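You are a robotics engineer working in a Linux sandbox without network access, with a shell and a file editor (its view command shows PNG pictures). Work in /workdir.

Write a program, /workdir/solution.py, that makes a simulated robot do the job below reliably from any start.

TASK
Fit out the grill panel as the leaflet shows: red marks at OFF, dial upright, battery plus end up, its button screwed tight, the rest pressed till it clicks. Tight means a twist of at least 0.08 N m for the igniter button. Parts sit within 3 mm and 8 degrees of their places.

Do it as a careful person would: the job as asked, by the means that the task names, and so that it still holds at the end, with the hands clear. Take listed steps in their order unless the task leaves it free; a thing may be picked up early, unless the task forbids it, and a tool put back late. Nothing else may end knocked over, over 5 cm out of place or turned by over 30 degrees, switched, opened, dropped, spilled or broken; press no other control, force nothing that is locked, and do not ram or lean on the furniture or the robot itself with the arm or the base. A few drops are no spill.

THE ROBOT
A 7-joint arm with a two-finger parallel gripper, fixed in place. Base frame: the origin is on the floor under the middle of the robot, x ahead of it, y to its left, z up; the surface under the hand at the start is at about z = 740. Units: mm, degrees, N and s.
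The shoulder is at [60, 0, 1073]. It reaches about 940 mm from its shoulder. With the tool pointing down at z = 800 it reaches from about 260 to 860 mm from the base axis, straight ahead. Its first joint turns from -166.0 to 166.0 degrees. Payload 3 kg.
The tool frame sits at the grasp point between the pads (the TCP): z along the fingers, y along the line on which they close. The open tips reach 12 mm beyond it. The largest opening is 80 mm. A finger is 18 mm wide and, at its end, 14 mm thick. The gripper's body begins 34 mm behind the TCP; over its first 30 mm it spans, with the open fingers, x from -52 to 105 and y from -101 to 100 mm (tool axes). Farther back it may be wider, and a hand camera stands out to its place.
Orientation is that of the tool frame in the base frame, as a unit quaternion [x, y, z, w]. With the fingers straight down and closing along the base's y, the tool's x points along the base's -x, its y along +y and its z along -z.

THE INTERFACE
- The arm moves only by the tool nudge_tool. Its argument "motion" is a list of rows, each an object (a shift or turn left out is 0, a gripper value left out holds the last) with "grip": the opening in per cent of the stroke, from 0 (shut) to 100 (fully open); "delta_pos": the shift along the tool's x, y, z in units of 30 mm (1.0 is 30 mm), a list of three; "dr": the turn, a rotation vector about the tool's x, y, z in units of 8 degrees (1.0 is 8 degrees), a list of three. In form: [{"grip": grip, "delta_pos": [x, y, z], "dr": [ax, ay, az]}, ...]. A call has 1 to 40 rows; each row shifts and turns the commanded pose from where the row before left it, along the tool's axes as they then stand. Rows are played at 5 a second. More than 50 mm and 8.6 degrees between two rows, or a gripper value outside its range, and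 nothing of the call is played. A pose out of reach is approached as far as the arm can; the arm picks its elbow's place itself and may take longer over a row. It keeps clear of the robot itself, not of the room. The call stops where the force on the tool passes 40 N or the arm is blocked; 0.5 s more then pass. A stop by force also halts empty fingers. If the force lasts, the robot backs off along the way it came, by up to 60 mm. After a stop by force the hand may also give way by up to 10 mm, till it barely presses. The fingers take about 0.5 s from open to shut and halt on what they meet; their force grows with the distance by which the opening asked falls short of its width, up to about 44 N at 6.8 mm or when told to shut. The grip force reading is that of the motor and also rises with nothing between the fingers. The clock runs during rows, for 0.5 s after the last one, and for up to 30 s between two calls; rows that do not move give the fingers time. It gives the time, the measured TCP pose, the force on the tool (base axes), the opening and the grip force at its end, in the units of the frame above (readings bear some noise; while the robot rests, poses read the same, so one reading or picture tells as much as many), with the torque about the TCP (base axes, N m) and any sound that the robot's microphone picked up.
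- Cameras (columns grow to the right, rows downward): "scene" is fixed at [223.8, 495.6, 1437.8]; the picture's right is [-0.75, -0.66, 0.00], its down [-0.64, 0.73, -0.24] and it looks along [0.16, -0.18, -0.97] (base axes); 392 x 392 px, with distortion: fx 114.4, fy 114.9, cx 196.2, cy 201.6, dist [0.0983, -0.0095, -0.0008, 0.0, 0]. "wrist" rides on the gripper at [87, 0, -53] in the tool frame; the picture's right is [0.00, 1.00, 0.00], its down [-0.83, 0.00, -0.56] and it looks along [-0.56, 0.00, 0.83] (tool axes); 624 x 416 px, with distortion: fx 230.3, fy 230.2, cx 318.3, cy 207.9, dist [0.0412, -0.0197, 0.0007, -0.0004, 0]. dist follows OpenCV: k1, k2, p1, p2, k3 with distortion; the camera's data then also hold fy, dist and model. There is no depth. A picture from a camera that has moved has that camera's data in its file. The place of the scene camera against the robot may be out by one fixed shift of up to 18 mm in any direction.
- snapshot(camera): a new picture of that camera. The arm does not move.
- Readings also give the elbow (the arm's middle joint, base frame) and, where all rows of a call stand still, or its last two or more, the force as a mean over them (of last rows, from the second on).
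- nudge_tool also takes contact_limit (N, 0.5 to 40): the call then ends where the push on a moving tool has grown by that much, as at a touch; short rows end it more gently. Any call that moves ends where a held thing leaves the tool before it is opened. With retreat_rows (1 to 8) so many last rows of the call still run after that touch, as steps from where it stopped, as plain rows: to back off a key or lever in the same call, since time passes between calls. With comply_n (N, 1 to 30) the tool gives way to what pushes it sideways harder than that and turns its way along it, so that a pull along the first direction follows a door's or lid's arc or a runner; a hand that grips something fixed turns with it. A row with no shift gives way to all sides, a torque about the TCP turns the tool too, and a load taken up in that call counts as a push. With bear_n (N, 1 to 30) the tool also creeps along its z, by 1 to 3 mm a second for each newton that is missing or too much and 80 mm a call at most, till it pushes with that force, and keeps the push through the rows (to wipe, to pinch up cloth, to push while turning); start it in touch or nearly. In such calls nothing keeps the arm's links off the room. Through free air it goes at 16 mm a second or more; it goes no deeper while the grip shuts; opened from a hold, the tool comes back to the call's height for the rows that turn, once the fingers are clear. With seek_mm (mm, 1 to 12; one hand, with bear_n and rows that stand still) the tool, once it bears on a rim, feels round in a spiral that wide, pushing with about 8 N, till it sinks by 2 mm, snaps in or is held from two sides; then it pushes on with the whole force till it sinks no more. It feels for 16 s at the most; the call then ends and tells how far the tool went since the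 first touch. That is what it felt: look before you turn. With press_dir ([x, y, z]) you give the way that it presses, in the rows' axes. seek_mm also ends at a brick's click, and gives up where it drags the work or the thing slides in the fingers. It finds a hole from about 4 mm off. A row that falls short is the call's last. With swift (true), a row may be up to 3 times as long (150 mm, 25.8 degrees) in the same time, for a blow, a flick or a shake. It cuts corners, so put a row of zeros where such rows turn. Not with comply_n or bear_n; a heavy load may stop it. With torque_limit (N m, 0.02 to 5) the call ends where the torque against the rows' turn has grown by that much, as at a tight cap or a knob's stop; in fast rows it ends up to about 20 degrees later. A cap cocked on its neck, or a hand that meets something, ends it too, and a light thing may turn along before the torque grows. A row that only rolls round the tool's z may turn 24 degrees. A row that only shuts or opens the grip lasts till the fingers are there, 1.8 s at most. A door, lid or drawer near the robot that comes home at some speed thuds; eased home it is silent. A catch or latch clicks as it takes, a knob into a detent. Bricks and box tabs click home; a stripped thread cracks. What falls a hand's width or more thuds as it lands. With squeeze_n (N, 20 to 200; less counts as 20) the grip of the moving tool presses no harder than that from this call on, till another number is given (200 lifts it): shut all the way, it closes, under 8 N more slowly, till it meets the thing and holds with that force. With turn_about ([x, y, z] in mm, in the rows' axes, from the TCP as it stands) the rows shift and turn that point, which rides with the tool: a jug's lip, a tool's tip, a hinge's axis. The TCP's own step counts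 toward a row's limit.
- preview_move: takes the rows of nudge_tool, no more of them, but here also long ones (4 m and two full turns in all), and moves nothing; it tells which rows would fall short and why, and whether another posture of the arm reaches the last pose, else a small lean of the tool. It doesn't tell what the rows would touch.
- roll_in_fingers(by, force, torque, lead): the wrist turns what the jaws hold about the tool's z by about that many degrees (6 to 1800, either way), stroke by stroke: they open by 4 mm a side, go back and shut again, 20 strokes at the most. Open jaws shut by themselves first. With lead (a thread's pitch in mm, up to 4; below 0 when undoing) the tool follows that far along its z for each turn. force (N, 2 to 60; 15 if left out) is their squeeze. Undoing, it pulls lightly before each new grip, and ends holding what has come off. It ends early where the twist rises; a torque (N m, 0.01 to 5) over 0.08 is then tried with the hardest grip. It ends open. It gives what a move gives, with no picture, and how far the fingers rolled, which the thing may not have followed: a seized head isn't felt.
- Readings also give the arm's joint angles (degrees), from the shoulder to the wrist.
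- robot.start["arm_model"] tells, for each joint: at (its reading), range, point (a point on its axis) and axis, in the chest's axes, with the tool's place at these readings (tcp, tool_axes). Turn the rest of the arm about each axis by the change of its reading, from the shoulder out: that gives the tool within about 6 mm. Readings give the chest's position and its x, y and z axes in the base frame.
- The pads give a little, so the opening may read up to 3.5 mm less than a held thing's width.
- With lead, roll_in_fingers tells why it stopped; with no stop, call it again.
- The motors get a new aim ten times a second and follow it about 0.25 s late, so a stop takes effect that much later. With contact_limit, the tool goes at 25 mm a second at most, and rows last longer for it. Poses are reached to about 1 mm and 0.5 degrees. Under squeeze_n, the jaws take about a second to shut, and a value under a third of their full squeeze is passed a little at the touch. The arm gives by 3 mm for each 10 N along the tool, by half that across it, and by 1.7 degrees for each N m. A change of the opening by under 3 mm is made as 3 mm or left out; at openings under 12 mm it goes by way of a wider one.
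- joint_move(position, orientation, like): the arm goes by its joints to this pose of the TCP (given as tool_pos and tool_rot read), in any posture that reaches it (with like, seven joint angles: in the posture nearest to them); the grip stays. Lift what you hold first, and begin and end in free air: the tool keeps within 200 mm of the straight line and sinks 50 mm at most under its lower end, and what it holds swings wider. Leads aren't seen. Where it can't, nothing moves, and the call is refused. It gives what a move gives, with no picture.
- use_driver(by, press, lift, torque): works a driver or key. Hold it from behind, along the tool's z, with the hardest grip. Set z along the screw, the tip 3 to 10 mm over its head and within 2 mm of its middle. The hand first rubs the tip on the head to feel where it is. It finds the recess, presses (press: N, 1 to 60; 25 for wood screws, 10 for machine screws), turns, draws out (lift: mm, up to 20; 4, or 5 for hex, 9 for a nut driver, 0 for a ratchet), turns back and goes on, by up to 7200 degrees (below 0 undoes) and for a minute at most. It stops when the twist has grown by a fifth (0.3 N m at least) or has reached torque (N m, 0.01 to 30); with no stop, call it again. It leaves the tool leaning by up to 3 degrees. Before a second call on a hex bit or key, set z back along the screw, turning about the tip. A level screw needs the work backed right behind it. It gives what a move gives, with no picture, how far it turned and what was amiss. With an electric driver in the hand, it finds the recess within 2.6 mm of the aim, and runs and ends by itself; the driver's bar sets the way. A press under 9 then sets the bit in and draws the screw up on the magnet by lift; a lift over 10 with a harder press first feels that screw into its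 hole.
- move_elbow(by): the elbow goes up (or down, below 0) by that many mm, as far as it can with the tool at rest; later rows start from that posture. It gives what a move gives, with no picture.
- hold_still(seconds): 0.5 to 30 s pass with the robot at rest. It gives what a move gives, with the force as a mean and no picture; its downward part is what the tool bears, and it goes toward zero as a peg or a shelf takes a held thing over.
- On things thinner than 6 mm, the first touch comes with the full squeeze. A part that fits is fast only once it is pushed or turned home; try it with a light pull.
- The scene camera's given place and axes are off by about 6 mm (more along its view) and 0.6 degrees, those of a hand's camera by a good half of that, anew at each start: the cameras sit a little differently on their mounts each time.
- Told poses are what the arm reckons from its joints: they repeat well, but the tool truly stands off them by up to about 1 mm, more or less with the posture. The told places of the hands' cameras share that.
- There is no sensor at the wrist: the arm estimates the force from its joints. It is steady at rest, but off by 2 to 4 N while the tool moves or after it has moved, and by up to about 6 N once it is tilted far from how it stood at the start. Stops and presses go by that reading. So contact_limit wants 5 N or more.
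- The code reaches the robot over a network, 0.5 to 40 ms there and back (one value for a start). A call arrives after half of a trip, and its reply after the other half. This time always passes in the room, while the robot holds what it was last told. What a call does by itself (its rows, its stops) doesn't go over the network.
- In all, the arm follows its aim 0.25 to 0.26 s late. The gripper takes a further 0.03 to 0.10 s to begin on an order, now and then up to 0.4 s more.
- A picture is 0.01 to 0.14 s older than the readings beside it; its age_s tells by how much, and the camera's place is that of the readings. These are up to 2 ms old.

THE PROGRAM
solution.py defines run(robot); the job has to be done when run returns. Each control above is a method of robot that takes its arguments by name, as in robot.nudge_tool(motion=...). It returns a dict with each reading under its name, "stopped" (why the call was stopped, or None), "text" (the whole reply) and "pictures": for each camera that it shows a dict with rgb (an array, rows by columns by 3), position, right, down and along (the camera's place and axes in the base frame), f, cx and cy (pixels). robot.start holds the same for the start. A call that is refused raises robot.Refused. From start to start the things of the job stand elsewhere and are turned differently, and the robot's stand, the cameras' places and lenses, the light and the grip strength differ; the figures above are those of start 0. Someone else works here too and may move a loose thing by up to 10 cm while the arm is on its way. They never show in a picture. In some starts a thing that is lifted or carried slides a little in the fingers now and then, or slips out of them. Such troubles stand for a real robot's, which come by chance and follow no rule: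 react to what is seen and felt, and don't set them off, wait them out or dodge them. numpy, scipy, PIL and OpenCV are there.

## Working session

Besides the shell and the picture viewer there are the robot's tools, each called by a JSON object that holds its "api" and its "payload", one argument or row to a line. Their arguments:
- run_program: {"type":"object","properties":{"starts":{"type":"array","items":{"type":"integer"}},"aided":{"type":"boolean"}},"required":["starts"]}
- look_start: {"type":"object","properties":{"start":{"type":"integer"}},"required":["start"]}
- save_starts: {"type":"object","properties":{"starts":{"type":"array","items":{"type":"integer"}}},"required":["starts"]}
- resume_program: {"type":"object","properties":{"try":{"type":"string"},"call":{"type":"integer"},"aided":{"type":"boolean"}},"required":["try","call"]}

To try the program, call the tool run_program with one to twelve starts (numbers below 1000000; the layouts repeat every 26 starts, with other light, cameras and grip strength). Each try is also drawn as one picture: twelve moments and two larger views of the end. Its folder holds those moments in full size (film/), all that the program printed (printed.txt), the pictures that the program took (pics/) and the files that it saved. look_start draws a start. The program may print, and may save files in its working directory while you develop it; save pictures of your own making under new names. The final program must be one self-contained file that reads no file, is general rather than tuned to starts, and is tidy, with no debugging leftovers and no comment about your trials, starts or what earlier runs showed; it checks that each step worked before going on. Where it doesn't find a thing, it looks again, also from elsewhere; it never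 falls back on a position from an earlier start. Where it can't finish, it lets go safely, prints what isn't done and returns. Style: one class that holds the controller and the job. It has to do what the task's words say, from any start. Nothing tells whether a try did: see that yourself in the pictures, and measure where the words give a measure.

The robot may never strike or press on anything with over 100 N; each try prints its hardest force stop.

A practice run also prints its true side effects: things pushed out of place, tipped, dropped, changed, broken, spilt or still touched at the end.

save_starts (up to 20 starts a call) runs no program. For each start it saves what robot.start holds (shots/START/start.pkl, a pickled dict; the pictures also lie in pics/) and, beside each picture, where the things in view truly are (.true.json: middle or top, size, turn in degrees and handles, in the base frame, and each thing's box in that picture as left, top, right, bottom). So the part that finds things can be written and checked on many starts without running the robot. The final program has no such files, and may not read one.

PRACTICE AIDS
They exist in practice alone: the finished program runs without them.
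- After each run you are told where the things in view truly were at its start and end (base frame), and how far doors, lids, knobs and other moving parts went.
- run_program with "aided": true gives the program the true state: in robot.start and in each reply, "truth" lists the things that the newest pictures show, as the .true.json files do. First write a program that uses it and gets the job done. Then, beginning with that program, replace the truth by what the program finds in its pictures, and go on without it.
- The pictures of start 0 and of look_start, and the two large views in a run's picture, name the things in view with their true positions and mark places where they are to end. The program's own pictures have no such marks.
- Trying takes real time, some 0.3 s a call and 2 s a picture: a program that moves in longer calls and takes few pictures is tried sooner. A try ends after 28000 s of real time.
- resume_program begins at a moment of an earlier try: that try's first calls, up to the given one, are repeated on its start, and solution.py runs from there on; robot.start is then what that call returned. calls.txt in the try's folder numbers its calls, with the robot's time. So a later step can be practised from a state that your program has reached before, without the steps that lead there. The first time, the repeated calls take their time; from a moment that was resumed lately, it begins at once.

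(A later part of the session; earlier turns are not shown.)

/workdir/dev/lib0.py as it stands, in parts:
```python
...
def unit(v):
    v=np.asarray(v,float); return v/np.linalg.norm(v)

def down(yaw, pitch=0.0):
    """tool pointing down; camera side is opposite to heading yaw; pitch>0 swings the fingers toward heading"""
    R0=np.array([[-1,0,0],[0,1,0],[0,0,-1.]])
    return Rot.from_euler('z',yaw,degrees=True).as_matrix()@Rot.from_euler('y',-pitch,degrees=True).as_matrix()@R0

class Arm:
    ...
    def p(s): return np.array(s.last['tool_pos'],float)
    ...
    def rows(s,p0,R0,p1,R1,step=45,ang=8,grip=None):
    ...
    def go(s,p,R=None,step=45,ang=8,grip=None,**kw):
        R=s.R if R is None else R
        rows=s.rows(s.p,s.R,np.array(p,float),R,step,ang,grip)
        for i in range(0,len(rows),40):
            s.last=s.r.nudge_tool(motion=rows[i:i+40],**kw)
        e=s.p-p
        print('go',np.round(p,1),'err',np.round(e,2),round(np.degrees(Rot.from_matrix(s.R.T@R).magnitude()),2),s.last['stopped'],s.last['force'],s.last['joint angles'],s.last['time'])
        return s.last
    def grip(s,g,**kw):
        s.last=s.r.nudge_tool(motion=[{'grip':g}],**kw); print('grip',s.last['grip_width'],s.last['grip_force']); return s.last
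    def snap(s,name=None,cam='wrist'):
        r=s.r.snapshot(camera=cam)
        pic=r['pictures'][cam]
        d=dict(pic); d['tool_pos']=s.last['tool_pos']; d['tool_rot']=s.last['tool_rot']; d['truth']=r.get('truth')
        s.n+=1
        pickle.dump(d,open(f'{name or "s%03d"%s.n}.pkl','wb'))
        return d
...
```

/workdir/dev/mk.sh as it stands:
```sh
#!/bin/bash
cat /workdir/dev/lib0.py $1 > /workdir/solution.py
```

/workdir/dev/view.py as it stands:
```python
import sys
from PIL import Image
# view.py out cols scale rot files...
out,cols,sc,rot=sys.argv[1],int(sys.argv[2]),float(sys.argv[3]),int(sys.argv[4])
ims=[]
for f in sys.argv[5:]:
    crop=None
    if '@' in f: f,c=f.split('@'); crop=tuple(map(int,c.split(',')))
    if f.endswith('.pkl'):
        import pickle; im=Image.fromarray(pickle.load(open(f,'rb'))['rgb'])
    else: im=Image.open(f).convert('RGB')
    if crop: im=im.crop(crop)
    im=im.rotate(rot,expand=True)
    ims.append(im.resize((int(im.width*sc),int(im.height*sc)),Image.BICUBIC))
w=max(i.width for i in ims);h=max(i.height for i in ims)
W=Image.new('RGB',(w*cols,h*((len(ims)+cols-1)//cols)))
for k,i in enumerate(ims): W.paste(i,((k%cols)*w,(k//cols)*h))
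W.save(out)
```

```bash
cd /workdir; R=runs/005_start23; cut -c1-190 $R/printed.txt | head -80
python3 dev/view.py /tmp/a.png 2 1.5 180 $R/leaf1.pkl $R/stem1.pkl $R/stem2.pkl $R/batt0.pkl
C=@188,90,448,330
python3 dev/view.py /tmp/b.png 4 1.9 180 $(for n in hous blue red; do for k in 0 1 2 3; do echo $R/$n$k.pkl$C; done; done)
python3 dev/view.py /tmp/c.png 4 1.9 180 $(for n in bez knob therm butt; do for k in 0 1 2 3; do echo $R/$n$k.pkl$C; done; done)
```

```text
go [ 450  -70 1000] err [-0.7  0.   0.1] 0.2 None [-0.4, 1.5, -1.9] [11.2, -22.5, -21.7, 152.0, -10.9, 49.4, -1.7] 1.1
go [ 795.3 -180.   838.9] err [ 0.84  1.9  -1.27] 0.21 None [-2.4, -0.1, -1.6] [-2.8, 59.3, -17.5, 61.8, 15.5, 65.4, -19.8] 3.5
go [600 -70 950] err [-1.2 -1.2  0. ] 0.4 None [-2.1, -0.7, -1.1] [17.0, 9.2, -24.8, 127.3, 5.8, 44.4, -11.9] 5.3
go [609.5  20.  858.2] err [ 0.27  0.7  -0.26] 0.39 None [-2.7, 0.7, -0.7] [21.0, 20.8, -18.2, 127.4, 11.5, 32.9, -5.7] 6.5
go [619.9  20.  863.9] err [-0.48 -1.5   0.38] 0.43 None [-3.9, 0.7, 0.1] [17.1, 32.2, -17.4, 103.7, 10.2, 69.8, -5.0] 7.8
go [500 -70 950] err [ 0.8  0.8 -0.3] 0.28 None [-3.8, -0.7, -2.5] [15.9, -7.1, -25.1, 146.2, -4.8, 40.1, -5.5] 9.3
go [500.8 -69.2 949.7] err [0.2 0.1 0. ] 0.11 None [-3.7, -0.7, -2.7] [15.9, -7.0, -25.0, 146.1, -4.8, 40.3, -5.5] 10.0
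go [479.5 -83.7 900. ] err [0.31 0.02 0.6 ] 0.24 None [-3.6, 2.0, -0.3] [14.0, 12.7, -25.4, 128.7, 4.6, 69.4, -5.1] 11.3
go [479.5 -83.7 789. ] err [-0.19 -0.48 -0.5 ] 0.13 None [-3.2, 1.7, -1.8] [13.5, 28.2, -23.8, 128.2, 12.8, 56.3, -10.8] 12.4
go [479.3 -84.2 900. ] err [-1.   0.1  0.3] 0.22 None [-3.9, 1.8, -2.6] [15.9, 12.6, -27.3, 129.1, 4.9, 69.0, -5.4] 13.6
go [441.  -76.8 900. ] err [0.33 0.15 0.  ] 0.18 None [-2.2, 0.3, -0.5] [10.2, -9.3, -21.8, 159.1, -28.8, 28.8, 93.6] 16.1
go [441.  -76.8 813.5] err [-0.17 -0.45 -0.02] 0.32 None [-2.5, 0.9, -1.1] [9.5, 9.2, -22.4, 157.7, -33.1, 11.7, 99.7] 17.0
go [440.8 -77.3 900. ] err [-0.4  0.7  0.2] 0.27 None [-1.4, 1.9, -0.1] [9.3, -9.4, -20.9, 159.2, -28.4, 28.7, 93.2] 17.9
go [451.  -78.8 900. ] err [0.27 0.15 0.4 ] 0.12 None [-2.1, 1.6, -0.3] [25.8, -8.8, -39.1, 156.6, -11.0, 29.9, 6.3] 20.2
go [451.  -78.8 812.6] err [-0.73 -0.75  0.16] 0.15 None [-2.0, 2.8, -0.3] [25.0, 11.8, -31.2, 155.4, 24.3, 15.0, -19.1] 21.2
go [450.3 -79.5 900. ] err [ 0.4  0.3 -0.8] 0.26 None [-4.0, -1.0, 1.7] [30.9, -9.2, -44.6, 156.5, -13.4, 30.0, 8.3] 22.1
go [440.9 -77.1 900. ] err [0.78 0.23 0.  ] 0.43 None [-0.6, -0.2, -0.2] [46.3, -18.6, -66.1, 159.5, -13.9, 27.2, -66.9] 24.4
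go [440.9 -77.1 813.5] err [-0.02 -0.87 -0.12] 0.28 None [-2.5, 0.3, 1.0] [106.7, -15.9, -127.3, 158.9, -11.6, 10.1, -70.6] 25.9
go [440.9 -78.  900. ] err [-0.9  0.1  0.9] 0.3 None [-2.4, 1.2, -2.2] [44.4, -18.4, -64.2, 159.9, -13.8, 26.9, -66.7] 27.4
go [ 417.  -141.6  900. ] err [ 0.1   0.86 -0.3 ] 0.48 None [-3.2, 1.5, -0.9] [33.6, 8.9, -54.6, 137.8, 6.2, 66.4, -7.4] 30.1
go [ 417.  -141.6  786. ] err [-0.1  -0.34  0.  ] 0.23 None [-0.8, 0.8, -0.2] [25.4, 30.1, -43.2, 136.3, 24.3, 54.7, -20.5] 31.4
go [ 416.9 -141.9  900. ] err [-0.3 -0.4 -0.5] 0.38 None [-4.1, 0.8, -0.3] [36.3, 9.6, -57.3, 137.8, 6.4, 66.4, -8.1] 32.5
go [ 380.  -128.8  900. ] err [0.6  0.55 1.3 ] 0.32 None [-1.1, 1.0, -0.6] [11.8, -19.4, -36.8, 165.6, -41.6, 32.5, 100.8] 35.0
go [ 380.  -128.8  810.5] err [-0.8  -0.55 -0.52] 0.37 None [-1.6, 3.3, -2.2] [12.1, 6.5, -37.7, 164.2, -42.7, 8.4, 105.4] 36.1
go [ 379.2 -129.4  900. ] err [-0.9 -0.4 -0.2] 0.0 None [-3.2, 1.0, -1.9] [12.7, -19.5, -38.1, 165.6, -42.6, 32.9, 101.2] 37.1
go [ 379.9 -129.   900. ] err [ 0.94  0.55 -0.5 ] 0.5 None [-3.3, 1.2, 0.7] [21.5, -25.6, -57.0, 168.7, -52.1, 23.6, 31.5] 39.4
go [ 379.9 -129.   810.5] err [ 0.24 -0.75  0.78] 0.24 None [-2.8, 2.9, 0.6] [-36.1, 7.1, 18.7, 169.9, 19.0, -7.8, -17.8] 42.0
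go [ 380.1 -129.7  900. ] err [-0.5  1.1  0. ] 0.16 None [-3.9, 1.4, -0.7] [-40.1, -18.8, 25.6, 171.8, 27.0, 16.0, -21.4] 42.9
go [ 379.9 -129.1  900. ] err [ 0.7  -0.88 -0.6 ] 0.31 None [-3.1, -1.1, -0.7] [-23.4, -15.6, 0.1, 166.5, 22.1, 28.4, -94.0] 45.4
go [ 379.9 -129.1  810.5] err [-0.2   0.02  1.08] 0.34 None [-2.8, 1.9, 0.3] [-15.1, 5.2, -1.6, 162.5, 52.8, 13.0, -119.6] 46.3
go [ 379.7 -129.1  900. ] err [-0.6  0.7 -0.2] 0.16 None [-4.3, -0.8, -0.1] [-22.9, -16.1, -0.3, 167.1, 22.5, 27.8, -94.2] 47.2
go [ 455.8 -232.8  900. ] err [ 0.5  -0.13 -0.9 ] 0.39 None [-4.2, 0.7, 0.4] [-33.5, 16.3, 3.8, 121.9, -2.5, 71.4, -1.2] 49.9
go [ 455.8 -232.8  786. ] err [ 1.2  -0.63  0.6 ] 0.16 None [-3.0, -1.3, 0.3] [-34.7, 29.6, 4.6, 121.7, -4.3, 58.0, 0.3] 51.0
go [ 457.  -233.4  900. ] err [-0.1  0.4 -0.3] 0.25 None [-4.9, -0.8, 0.1] [-34.6, 15.9, 4.8, 122.3, -2.5, 70.8, -1.1] 52.2
go [ 421.  -214.8  900. ] err [-0.42  0.15  0.3 ] 0.14 None [-2.7, 0.8, -0.4] [-32.8, -4.3, 3.0, 154.3, -21.5, 27.5, 86.2] 54.7
go [ 421.  -214.8  810.5] err [ 0.18  0.65 -0.82] 0.27 None [-1.5, 1.5, 0.8] [-31.7, 12.6, -1.6, 151.5, -39.8, 14.7, 102.1] 55.6
go [ 421.2 -214.2  900. ] err [-0.6 -0.3  0.5] 0.11 None [-2.8, 0.3, -0.4] [-33.0, -4.4, 3.2, 154.4, -21.0, 27.6, 85.6] 56.8
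go [ 430.1 -219.6  900. ] err [0.13 0.13 0.5 ] 0.26 None [-4.1, 2.3, 0.0] [-27.0, -2.2, -3.7, 151.1, 0.1, 30.3, -3.9] 59.1
go [ 430.1 -219.6  809.6] err [-0.47 -0.67 -0.44] 0.14 None [-3.8, 1.1, 1.8] [-30.6, 13.5, -0.1, 150.4, 0.7, 15.5, -4.2] 60.2
go [ 429.6 -220.3  900. ] err [0.2 0.2 0. ] 0.0 None [-3.8, -0.9, -2.5] [-30.2, -2.2, -0.6, 151.0, 0.3, 30.4, -3.9] 61.3
go [ 420.9 -215.1  900. ] err [1.01 0.   0.4 ] 0.12 None [-3.4, 0.9, -0.5] [-25.2, -3.8, -6.9, 153.3, 20.4, 29.3, -92.8] 63.7
go [ 420.9 -215.1  810.5] err [-0.79 -0.8  -0.12] 0.18 None [-3.4, 0.8, -0.4] [-25.5, 12.6, -3.0, 150.8, 39.9, 17.0, -109.6] 64.7
go [ 420.1 -215.9  900. ] err [-0.2  0.8  0.3] 0.16 None [-4.4, 2.1, 0.9] [-23.3, -4.0, -8.9, 153.6, 20.0, 29.1, -92.6] 65.6
go [441.  23. 900.] err [ 0.98 -0.04  0.8 ] 0.27 None [-4.0, 1.4, -0.1] [-11.1, 5.1, 14.4, 137.9, -0.9, 66.4, 1.0] 67.7
go [441.  23. 782.] err [ 0.08 -1.14  1.3 ] 0.64 stopped in row 3: the force on the tool passed its limit at 59 N (the readings are from after the stop); the commanded pose is now the measur
go [441.1  21.9 900. ] err [-1.   0.  -0.4] 0.16 None [-2.2, 0.4, -2.2] [-13.2, 5.3, 16.4, 138.0, -1.3, 66.6, 1.9] 70.2
go [401.9  21.1 900. ] err [ 1.26 -0.54 -0.1 ] 0.32 None [-0.7, 0.7, -1.6] [-19.4, -18.4, 28.6, 167.9, -3.2, 25.8, 78.1] 72.8
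go [401.9  21.1 806.5] err [-0.44 -0.14 -0.02] 0.32 None [-2.9, 4.3, 0.0] [-77.7, -46.5, 108.6, 158.9, 81.0, 33.8, 24.0] 75.6
go [401.5  21.  900. ] err [-0.8 -0.2  0.4] 0.49 None [-2.4, 1.0, -3.9] [-57.2, -51.3, 80.5, 163.4, 61.2, 46.5, 34.4] 76.7
go [412.2  21.5 900. ] err [0.73 0.27 0.2 ] 0.34 None [-2.8, 0.8, -1.3] [-57.0, -31.6, 69.7, 161.2, 48.4, 41.3, -33.4] 79.0
go [412.2  21.5 805.6] err [ 0.53 -0.13  0.16] 0.27 None [-1.6, 1.4, 1.0] [-100.2, -21.0, 118.0, 158.7, 60.8, 20.7, -42.5] 80.2
go [412.7  21.4 900. ] err [-0.5  0.  -0.1] 0.11 None [-2.0, 0.2, -1.9] [-57.2, -32.5, 70.3, 161.4, 49.4, 41.3, -34.0] 81.4
go [402.   20.9 900. ] err [ 0.04  0.05 -0.1 ] 0.26 None [-2.1, 1.3, -2.6] [-40.3, -22.4, 47.9, 165.1, 48.9, 36.1, -108.9] 83.7
go [402.   20.9 806.5] err [-0.66 -0.15  0.38] 0.21 None [-3.3, -0.1, -0.1] [-44.1, 8.4, 49.0, 165.4, 33.5, 6.3, -101.8] 84.8
go [401.3  20.7 900. ] err [ 1.4 -0.5  0.1] 0.0 None [-2.2, 0.5, -2.7] [-45.2, -24.3, 53.1, 164.5, 51.5, 38.1, -110.3] 86.7
go [376.1 124.3 900. ] err [-0.2  -0.06 -0.9 ] 0.36 None [-2.7, 0.3, -0.8] [-67.9, -37.1, 89.9, 143.7, 34.9, 75.7, -27.3] 89.1
go [376.1 124.3 789. ] err [0.2  1.14 0.4 ] 0.34 None [-3.1, 0.3, -1.9] [-86.9, -42.8, 115.6, 142.4, 46.9, 63.2, -32.5] 91.0
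go [376.3 125.4 900. ] err [-0.3 -0.4  0.3] 0.28 None [-3.4, 2.1, -1.8] [-66.7, -35.9, 89.1, 144.2, 34.0, 74.5, -26.7] 92.1
go [338.9 112.1 900. ] err [ 0.39 -0.22  0.6 ] 0.37 None [-0.5, 1.2, 1.6] [-14.2, -34.6, 54.3, 173.5, 33.5, 32.1, 57.7] 96.3
go [338.9 112.1 813.5] err [-0.41  0.18 -0.22] 0.5 None [-2.5, 1.1, 0.2] [-61.0, -12.7, 98.3, 173.4, 18.4, 5.3, 70.9] 97.5
go [338.5 112.3 900. ] err [  0.5  -0.2 -11. ] 0.16 None [-3.9, 1.0, -1.4] [-18.6, -33.5, 60.8, 173.1, 37.5, 30.5, 55.7] 99.0
go [338.9 112.  900. ] err [ -0.36  -0.15 -10.6 ] 65.68 None [-2.0, 1.9, -2.1] [-17.7, -33.6, 60.1, 173.7, 38.4, 29.6, 50.8] 99.7
go [338.9 112.  813.5] err [-3.600e-01 -5.000e-02  7.478e+01] 64.7 None [-2.6, 3.5, -1.4] [-18.1, -33.7, 61.0, 173.7, 39.5, 29.4, 49.1] 100.4
go [338.5 111.9 900. ] err [  0.1   0.  -11.6] 0.0 None [-2.5, 3.6, -1.4] [-18.1, -33.7, 61.0, 173.7, 39.5, 29.4, 49.1] 101.2
go [339.  111.8 900. ] err [ -0.5    0.05 -11.6 ] 134.19 None [-2.4, 3.7, -1.0] [-18.0, -33.6, 60.8, 173.8, 39.5, 29.2, 48.7] 101.9
go [339.  111.8 813.5] err [-5.000e-01  5.000e-02  7.478e+01] 133.71 None [-1.9, 4.1, -0.2] [-18.4, -34.0, 61.5, 173.7, 40.6, 29.5, 47.4] 102.6
go [338.5 111.9 900. ] err [  0.    0.  -11.6] 0.05 None [-2.0, 4.1, -0.1] [-18.4, -34.0, 61.6, 173.7, 40.6, 29.5, 47.5] 103.3
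go [ 517.7 -479.6  900. ] err [ 0.93  0.26 -0.9 ] 0.21 None [-3.9, -0.2, -2.1] [-59.5, 55.2, 23.9, 60.0, -18.3, 97.5, 5.0] 106.8
go [ 517.7 -479.6  805. ] err [-0.07  0.46 -0.4 ] 0.45 None [-2.6, 1.7, -1.6] [-58.1, 63.2, 21.2, 59.3, -18.8, 90.5, 4.8] 108.1
go [ 517.6 -479.1  900. ] err [0.  0.3 0.4] 0.28 None [-3.0, 1.6, -2.5] [-59.4, 55.3, 23.7, 59.5, -18.0, 98.2, 4.8] 109.2
go [ 489.1 -452.9  900. ] err [0.54 0.16 0.2 ] 0.07 None [-3.6, 2.8, -0.5] [-54.9, 24.3, 10.4, 113.3, -22.0, 40.6, 83.8] 111.9
go [ 489.1 -452.9  829.5] err [-0.56 -0.24 -0.12] 0.24 None [-2.3, 1.5, -0.7] [-54.1, 32.3, 8.8, 112.6, -26.6, 34.0, 88.0] 112.8
go [ 488.5 -453.1  900. ] err [0.1 0.3 0. ] 0.11 None [-2.9, 0.0, -1.5] [-55.0, 24.4, 10.5, 113.3, -22.0, 40.8, 83.8] 113.7
go [ 488.9 -452.9  900. ] err [-0.39  0.4   0.2 ] 0.37 None [-3.4, 1.6, -0.9] [-75.5, 25.1, 28.9, 118.7, -21.7, 30.1, 10.9] 116.2
go [ 488.9 -452.9  829.5] err [ 0.41 -0.7  -0.32] 0.27 None [-2.4, 0.4, -0.4] [-70.2, 33.2, 22.3, 117.4, -27.5, 22.9, 14.7] 117.1
go [ 489.3 -453.6  900. ] err [-0.9  0.1 -0.1] 0.51 None [-2.7, 0.6, -1.9] [-76.2, 25.2, 29.5, 118.8, -21.4, 29.7, 10.2] 118.0
go [ 488.9 -453.1  900. ] err [0.54 0.27 0.1 ] 0.4 None [-2.3, -0.9, -1.3] [-94.3, 35.4, 48.9, 112.4, -23.5, 42.6, -61.5] 120.3
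go [ 488.9 -453.1  829.5] err [ 0.04  0.57 -0.52] 0.31 None [-2.8, 1.2, -0.2] [-90.3, 43.1, 43.3, 111.4, -29.3, 36.9, -59.0] 121.4
go [ 488.9 -452.5  900. ] err [0.2 0.  0.9] 0.0 None [-3.5, 0.4, -0.1] [-94.8, 35.6, 49.5, 112.2, -23.0, 43.1, -61.8] 122.5
go [ 567.1 -588.1  900. ] err [-22.32  38.73   0.1 ] 23.29 None [-4.3, 0.0, -1.4] [-54.5, 72.0, 23.8, 27.6, -23.7, 101.8, -18.9] 125.0
```

View /tmp/a.png

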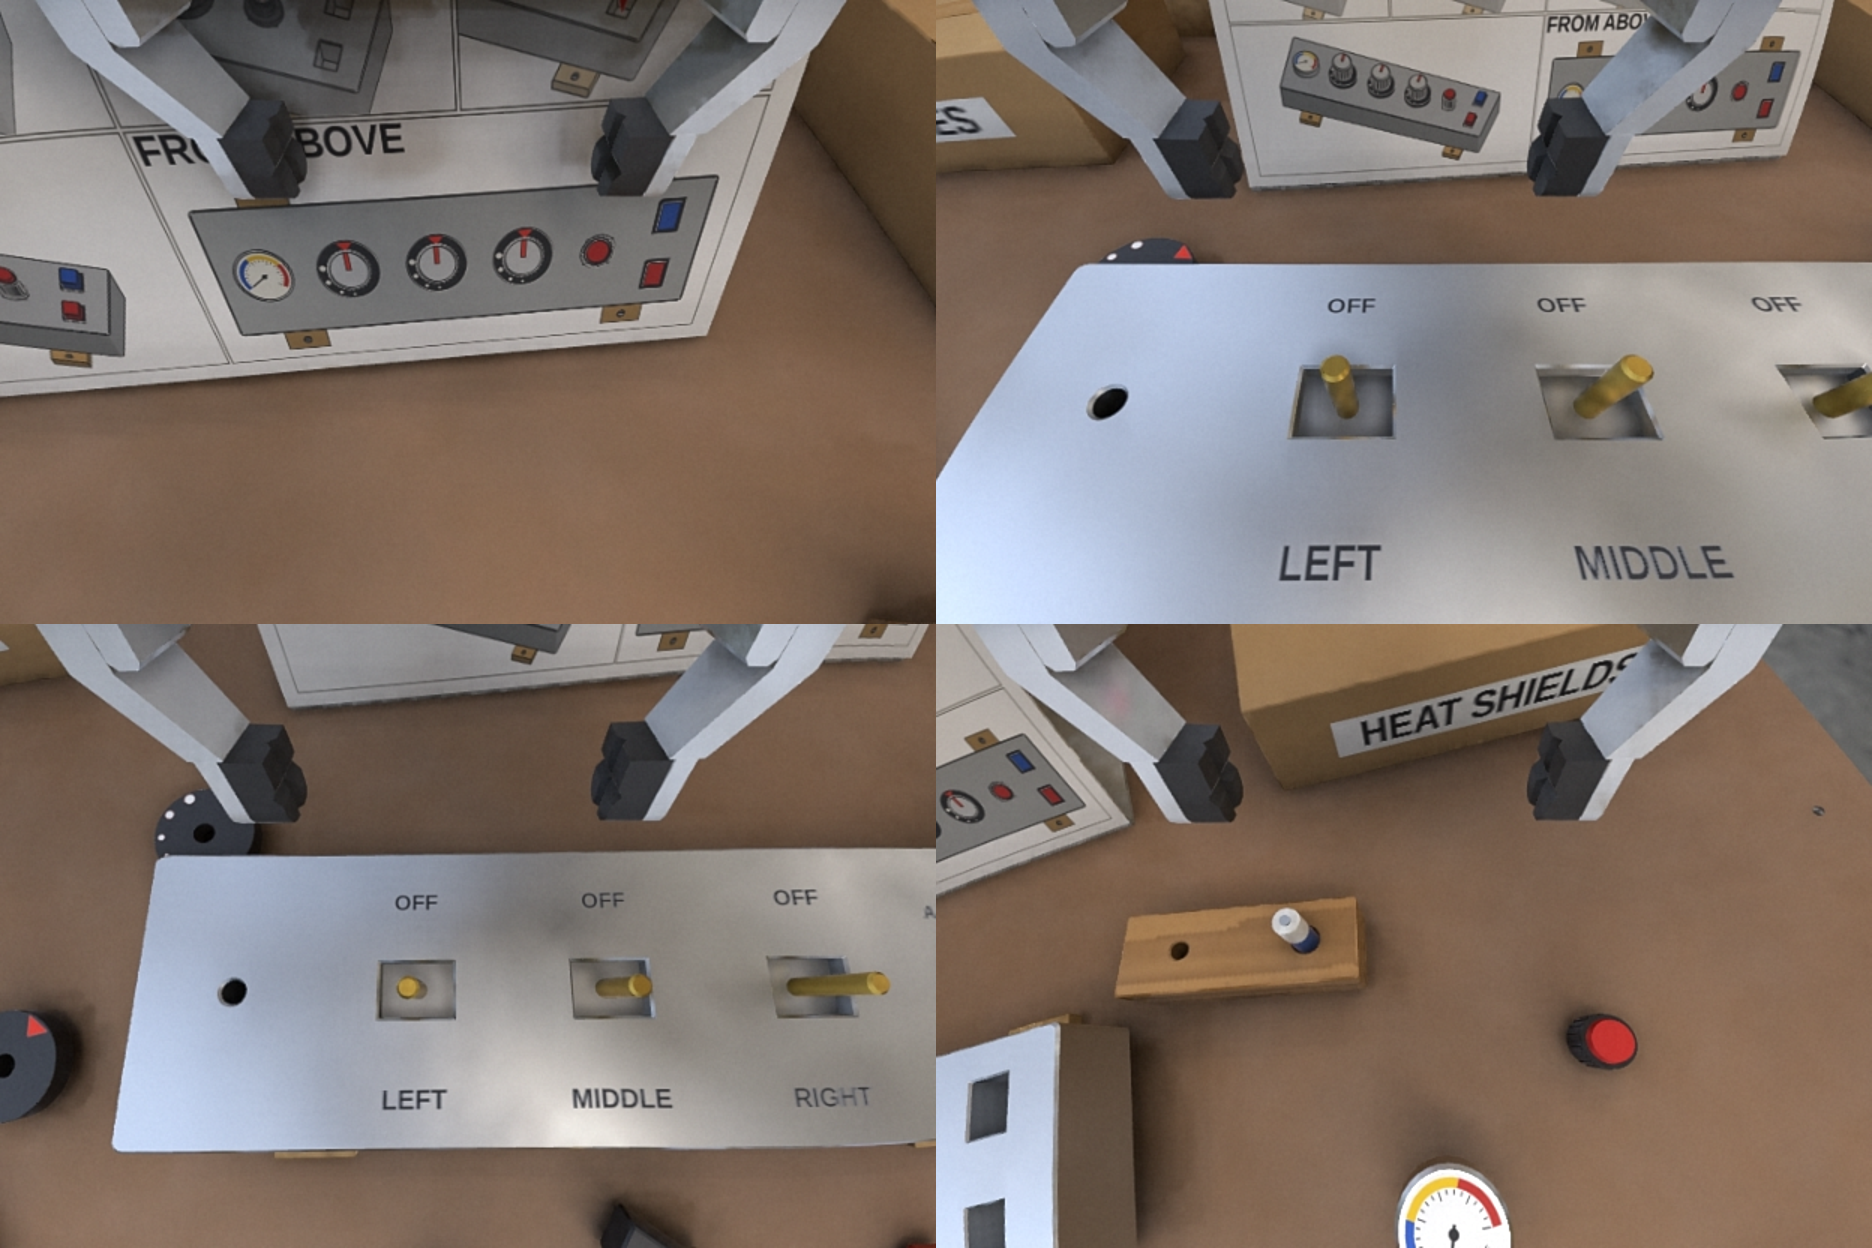

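View /tmp/b.png

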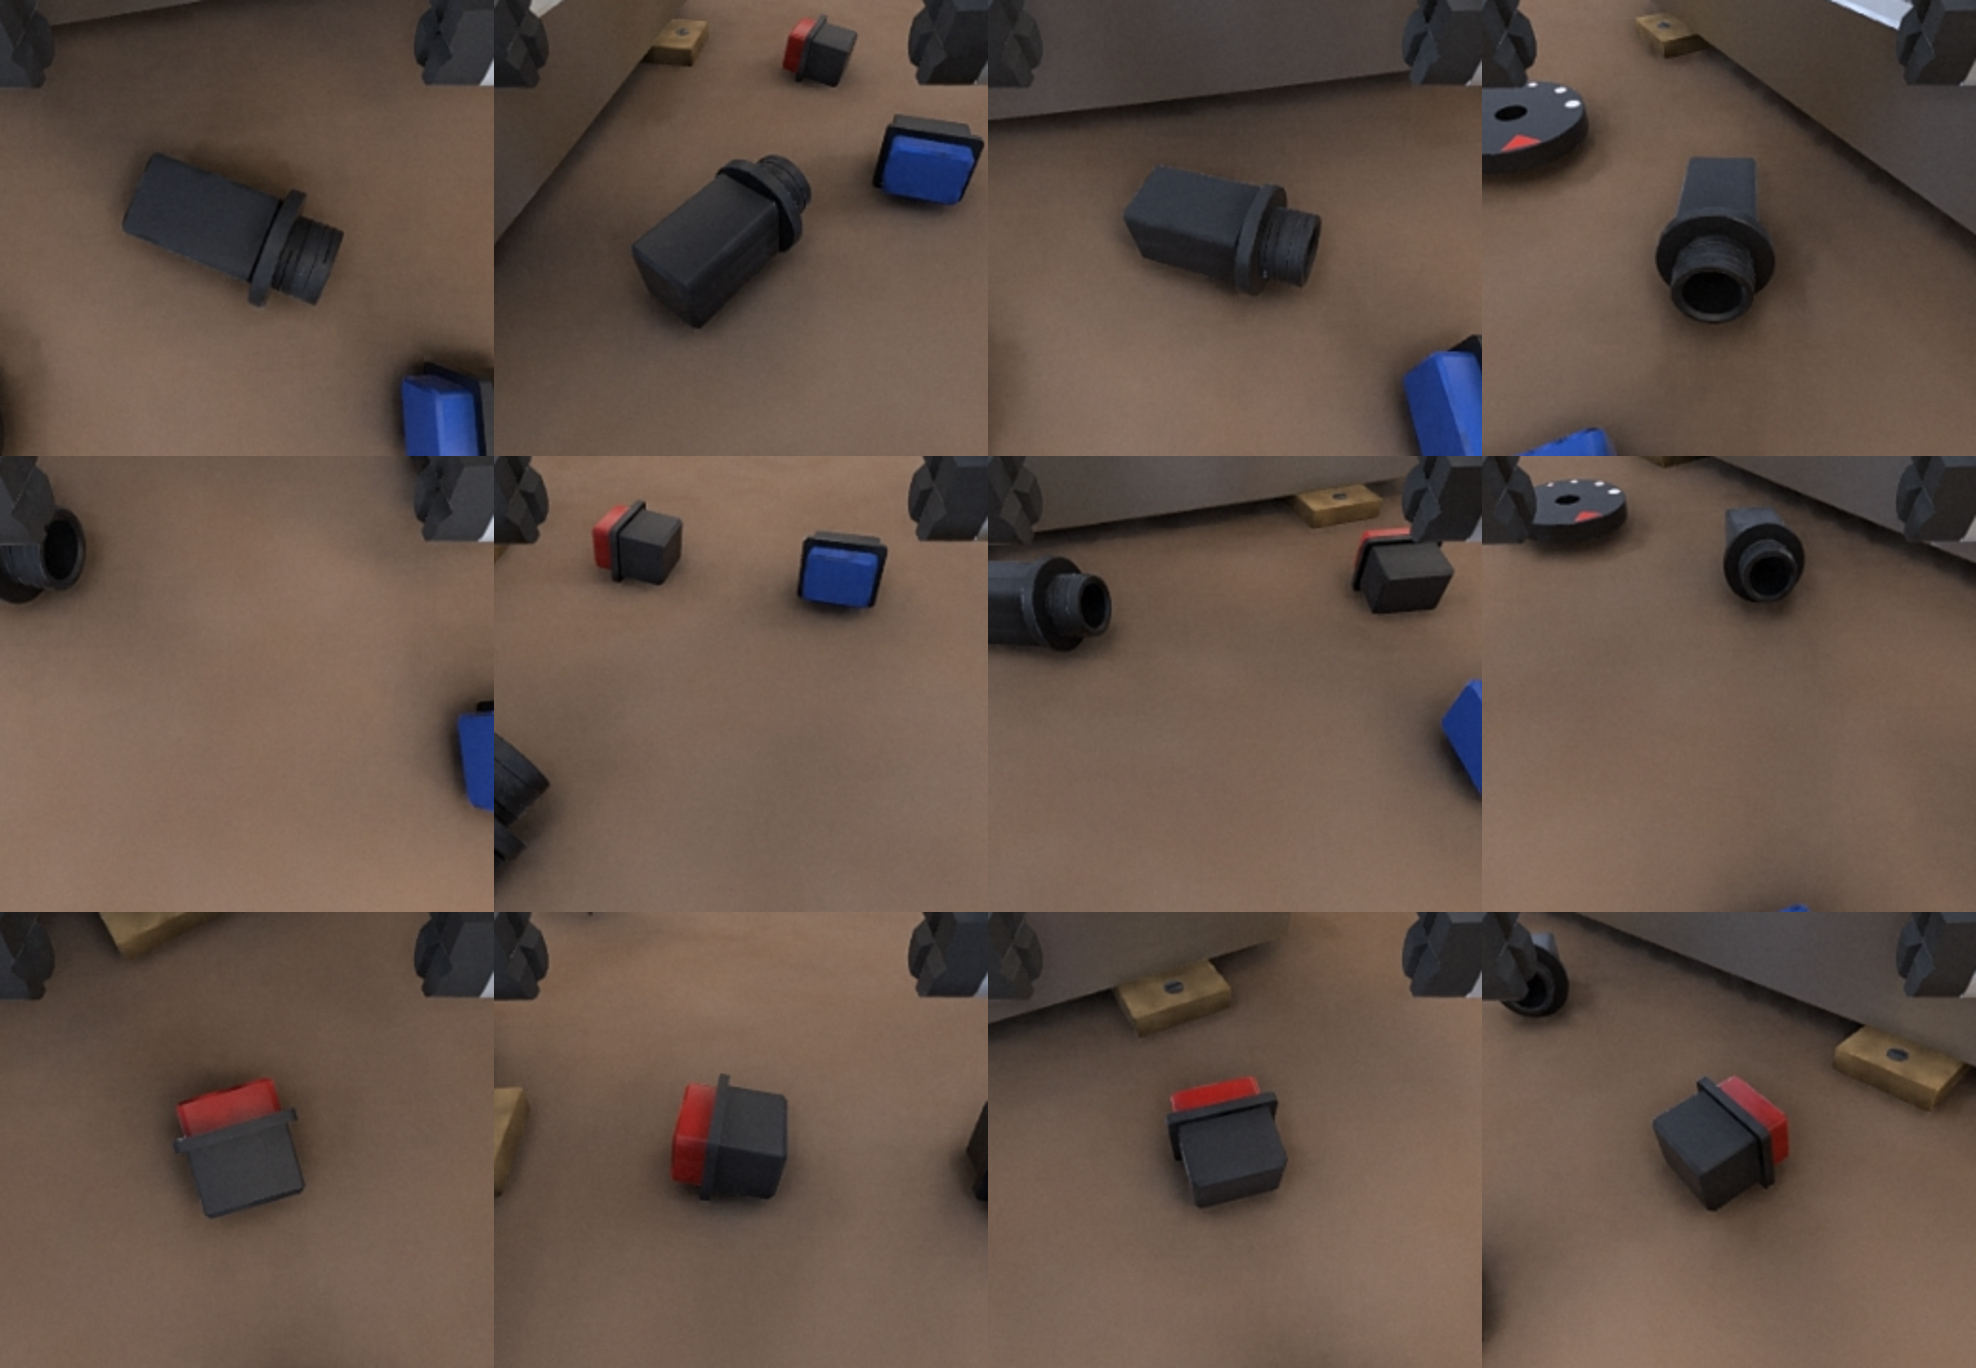

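View /tmp/c.png

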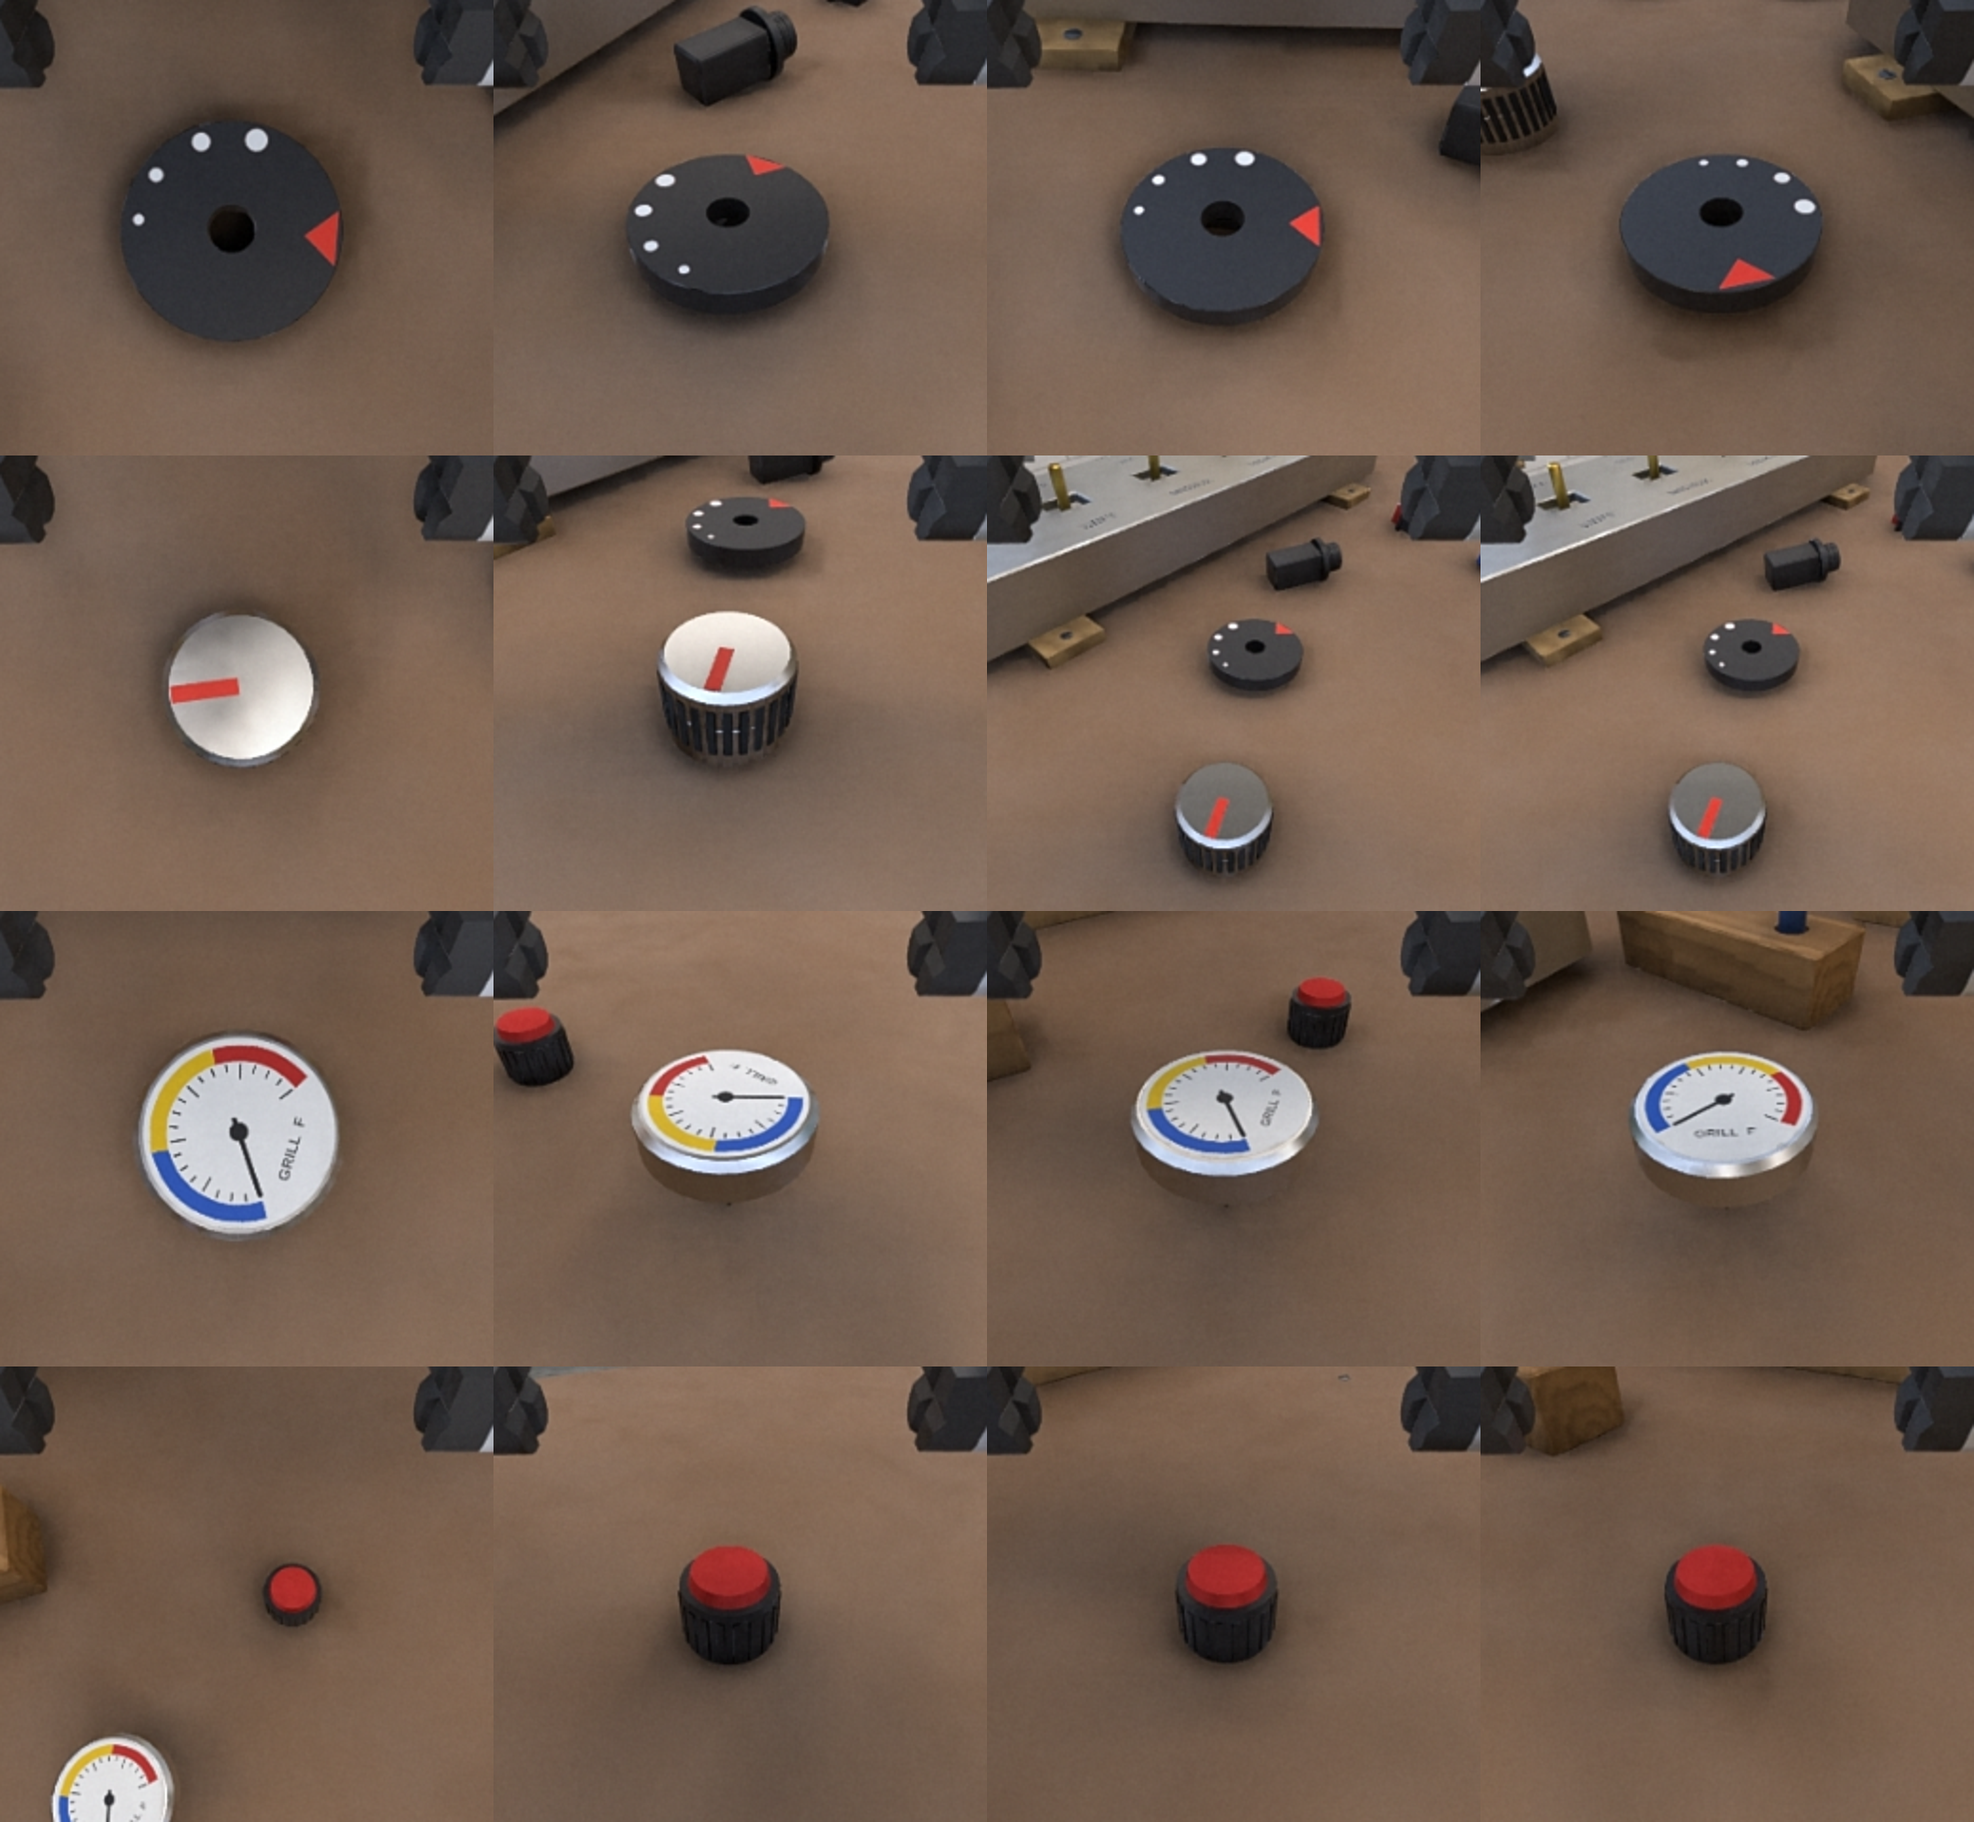

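```bash
cd /workdir; cat >> dev/lib0.py <<'EOF'

class Kin:
    def __init__(s,start):
        m=start['arm_model']; s.at=np.array(m['at']); s.lim=np.array(m['range']); 
        s.pt=np.array(m['point'])+start['chest position']; s.ax=np.array([unit(a) for a in m['axis']])
        s.tcp=np.array(m['tcp'])+start['chest position']; s.R0=Rot.from_matrix(np.array(m['tool_axes']).T).as_matrix()
    def fk(s,q):
        R=np.eye(3);t=np.zeros(3);P=[];A=[]
        for i in range(7):
            P.append(R@s.pt[i]+t);A.append(R@s.ax[i])
            Ri=Rot.from_rotvec(s.ax[i]*np.radians(q[i]-s.at[i])).as_matrix()
            t=t+R@(s.pt[i]-Ri@s.pt[i]);R=R@Ri
        return R@s.tcp+t,R@s.R0,np.array(P),np.array(A)
EOF
cat > dev/e3.py <<'EOF'
def run(robot):
    a=Arm(robot)
    a.go([450,100,1000],down(0))
    a.go([420,500,950],down(50))
    a.go([420,520,800],down(90))
    for g in (0,):
      a.grip(g)
      a.snap('shut')
      for sgn,yaw in ((-1,-70+90+0),(1,50)):
        if sgn<0: 
            a.go([420,520,880],down(50)); a.go([420,520,880],down(-100)); yaw=-100
            tl=(0,20,30,40,50,60,70,80)
        else:
            a.go([420,520,880],down(-100)); a.go([420,520,880],down(50)); yaw=50
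            tl=(15,20,25,30,40,50)
        for t in tl:
            R=down(yaw,sgn*t)
            P=np.array([450,520,850.]) if sgn<0 else np.array([480,570,850.])
            a.go(P,R)
            r=robot.preview_move(motion=a.rows(a.p,a.R,P-[0,0,100],R)); print(r['text'])
            a.go(P-[0,0,105],R,step=5,contact_limit=7)
            print('TOUCH',g,sgn*t,a.p[2]-740,a.last['force'],a.last['ft_torque'],a.last['stopped'])
            a.go(P,R)
EOF
dev/mk.sh dev/e3.py
```

```text
(no output)
```

{"api": "run_program", "payload": {
  "starts": [23]
}}

```text
start 23: the program ran to its end; ended at 115 s after 65 calls; force stops 1, the hardest at 40 N; side effects: none; picture: runs/006_start23/film.png
truly, at the start (base frame, mm): knob bezel middle [532.0, 249.0, 747.0], turned -126.0 degrees; knob bezel middle [402.0, 21.0, 747.0], turned 177.0 degrees; knob bezel middle [658.0, 161.0, 747.0], turned -144.0 degrees; igniter battery middle [639.0, -416.0, 785.0], turned -102.0 degrees; burner knob middle [426.0, 280.0, 754.0], turned -45.0 degrees; burner knob middle [339.0, 112.0, 754.0], turned 26.0 degrees; burner knob middle [473.0, 316.0, 754.0], turned 39.0 degrees; grill thermometer middle [489.0, -453.0, 763.0], turned -60.0 degrees; igniter housing middle [441.0, -77.0, 754.0], turned 58.0 degrees; igniter button middle [540.0, -560.0, 754.0], turned 91.0 degrees; blue rocker middle [380.0, -129.0, 751.0], turned -98.0 degrees; red rocker middle [421.0, -215.0, 751.0], turned 168.0 degrees; parts block middle [647.0, -377.0, 759.0], turned -102.0 degrees; leaflet middle [831.0, -71.0, 873.0], turned -90.0 degrees
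truly, at the end (base frame, mm): knob bezel middle [658.0, 161.0, 747.0], turned -144.0 degrees; grill thermometer middle [489.0, -453.0, 763.0], turned -60.0 degrees; igniter button middle [540.0, -560.0, 754.0], turned 91.0 degrees; red rocker middle [421.0, -215.0, 751.0], turned 168.0 degrees; burner tubes carton middle [882.0, 429.0, 780.0], turned -86.0 degrees
stopped in row 21: the force on the tool passed its limit at 40 N (the readings are from after the stop); the commanded pose is now the measured one
go [480. 570. 850.] err [ 0.8 -0.9 -1.1] 0.09 None [-1.3, 1.5, -0.9] [96.4, 51.2, -44.8, 102.2, 69.4, 25.8, -39.6] 96.0
go [480. 570. 850.] err [ 0.   1.3 -0.2] 0.29 None [-1.5, 1.2, 0.6] [95.0, 49.9, -41.0, 102.9, 76.3, 18.8, -47.0] 96.8
every row is in reach
go [480. 570. 745.] err [-0.9  0.6 10.6] 0.31 stopped in row 21: the force on the tool changed by as much as was asked; the commanded pose now lies on the row's line, as far along as the tool got [-2.7, 1.3, 0.8] [88.2, 59.9, -32.5, 95.1, 88.7, 14.5, -57.3] 101.5
TOUCH 0 30 15.600000000000023 [-2.7, 1.3, 0.8] [-0.03, -0.18, 0.22] stopped in row 21: the force on the tool changed by as much as was asked; the commanded pose now lies on the row's line, as far along as the tool got
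go [480. 570. 850.] err [ 0.  -0.6 -0.5] 0.35 None [-3.3, 1.8, 0.4] [95.1, 49.9, -41.3, 103.2, 76.2, 19.2, -47.2] 102.6
go [480. 570. 850.] err [0.1 0.8 0.2] 0.26 None [-2.9, 2.1, -1.8] [89.6, 48.1, -32.6, 100.3, 102.3, 8.4, -75.0] 103.7
every row is in reach
go [480. 570. 745.] err [ 0.4  0.  19.4] 0.15 stopped in row 20: the force on the tool changed by as much as was asked; the commanded pose now lies on the row's line, as far along as the tool got [-5.5, -0.6, 4.1] [89.0, 60.3, -33.1, 92.4, 121.4, 10.7, -88.2] 108.2
TOUCH 0 40 24.399999999999977 [-5.5, -0.6, 4.1] [-0.45, 0.18, 0.06] stopped in row 20: the force on the tool changed by as much as was asked; the commanded pose now lies on the row's line, as far along as the tool got
go [480. 570. 850.] err [-0.6 -0.1 -0.1] 0.32 None [-3.3, 3.5, 0.3] [88.4, 47.4, -30.9, 100.3, 102.5, 7.1, -75.7] 109.1
go [480. 570. 850.] err [0.9 0.4 0.8] 0.3 None [-5.1, 0.1, -0.2] [96.8, 52.5, -42.8, 99.1, 139.8, 13.9, -105.3] 110.0
every row is in reach
go [480. 570. 745.] err [-0.1 -0.4 36.4] 0.49 stopped in row 16: the force on the tool changed by as much as was asked; the commanded pose now lies on the row's line, as far along as the tool got [-3.9, 0.3, 2.8] [97.0, 62.7, -43.6, 95.4, 148.3, 17.6, -106.9] 113.7
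TOUCH 0 50 41.39999999999998 [-3.9, 0.3, 2.8] [-0.11, -0.06, 0.22] stopped in row 16: the force on the tool changed by as much as was asked; the commanded pose now lies on the row's line, as far along as the tool got
go [480. 570. 850.] err [-0.4 -0.3  0.4] 0.32 None [-4.2, 0.5, 0.1] [98.0, 53.3, -43.9, 99.3, 140.1, 14.0, -104.2] 114.7
```

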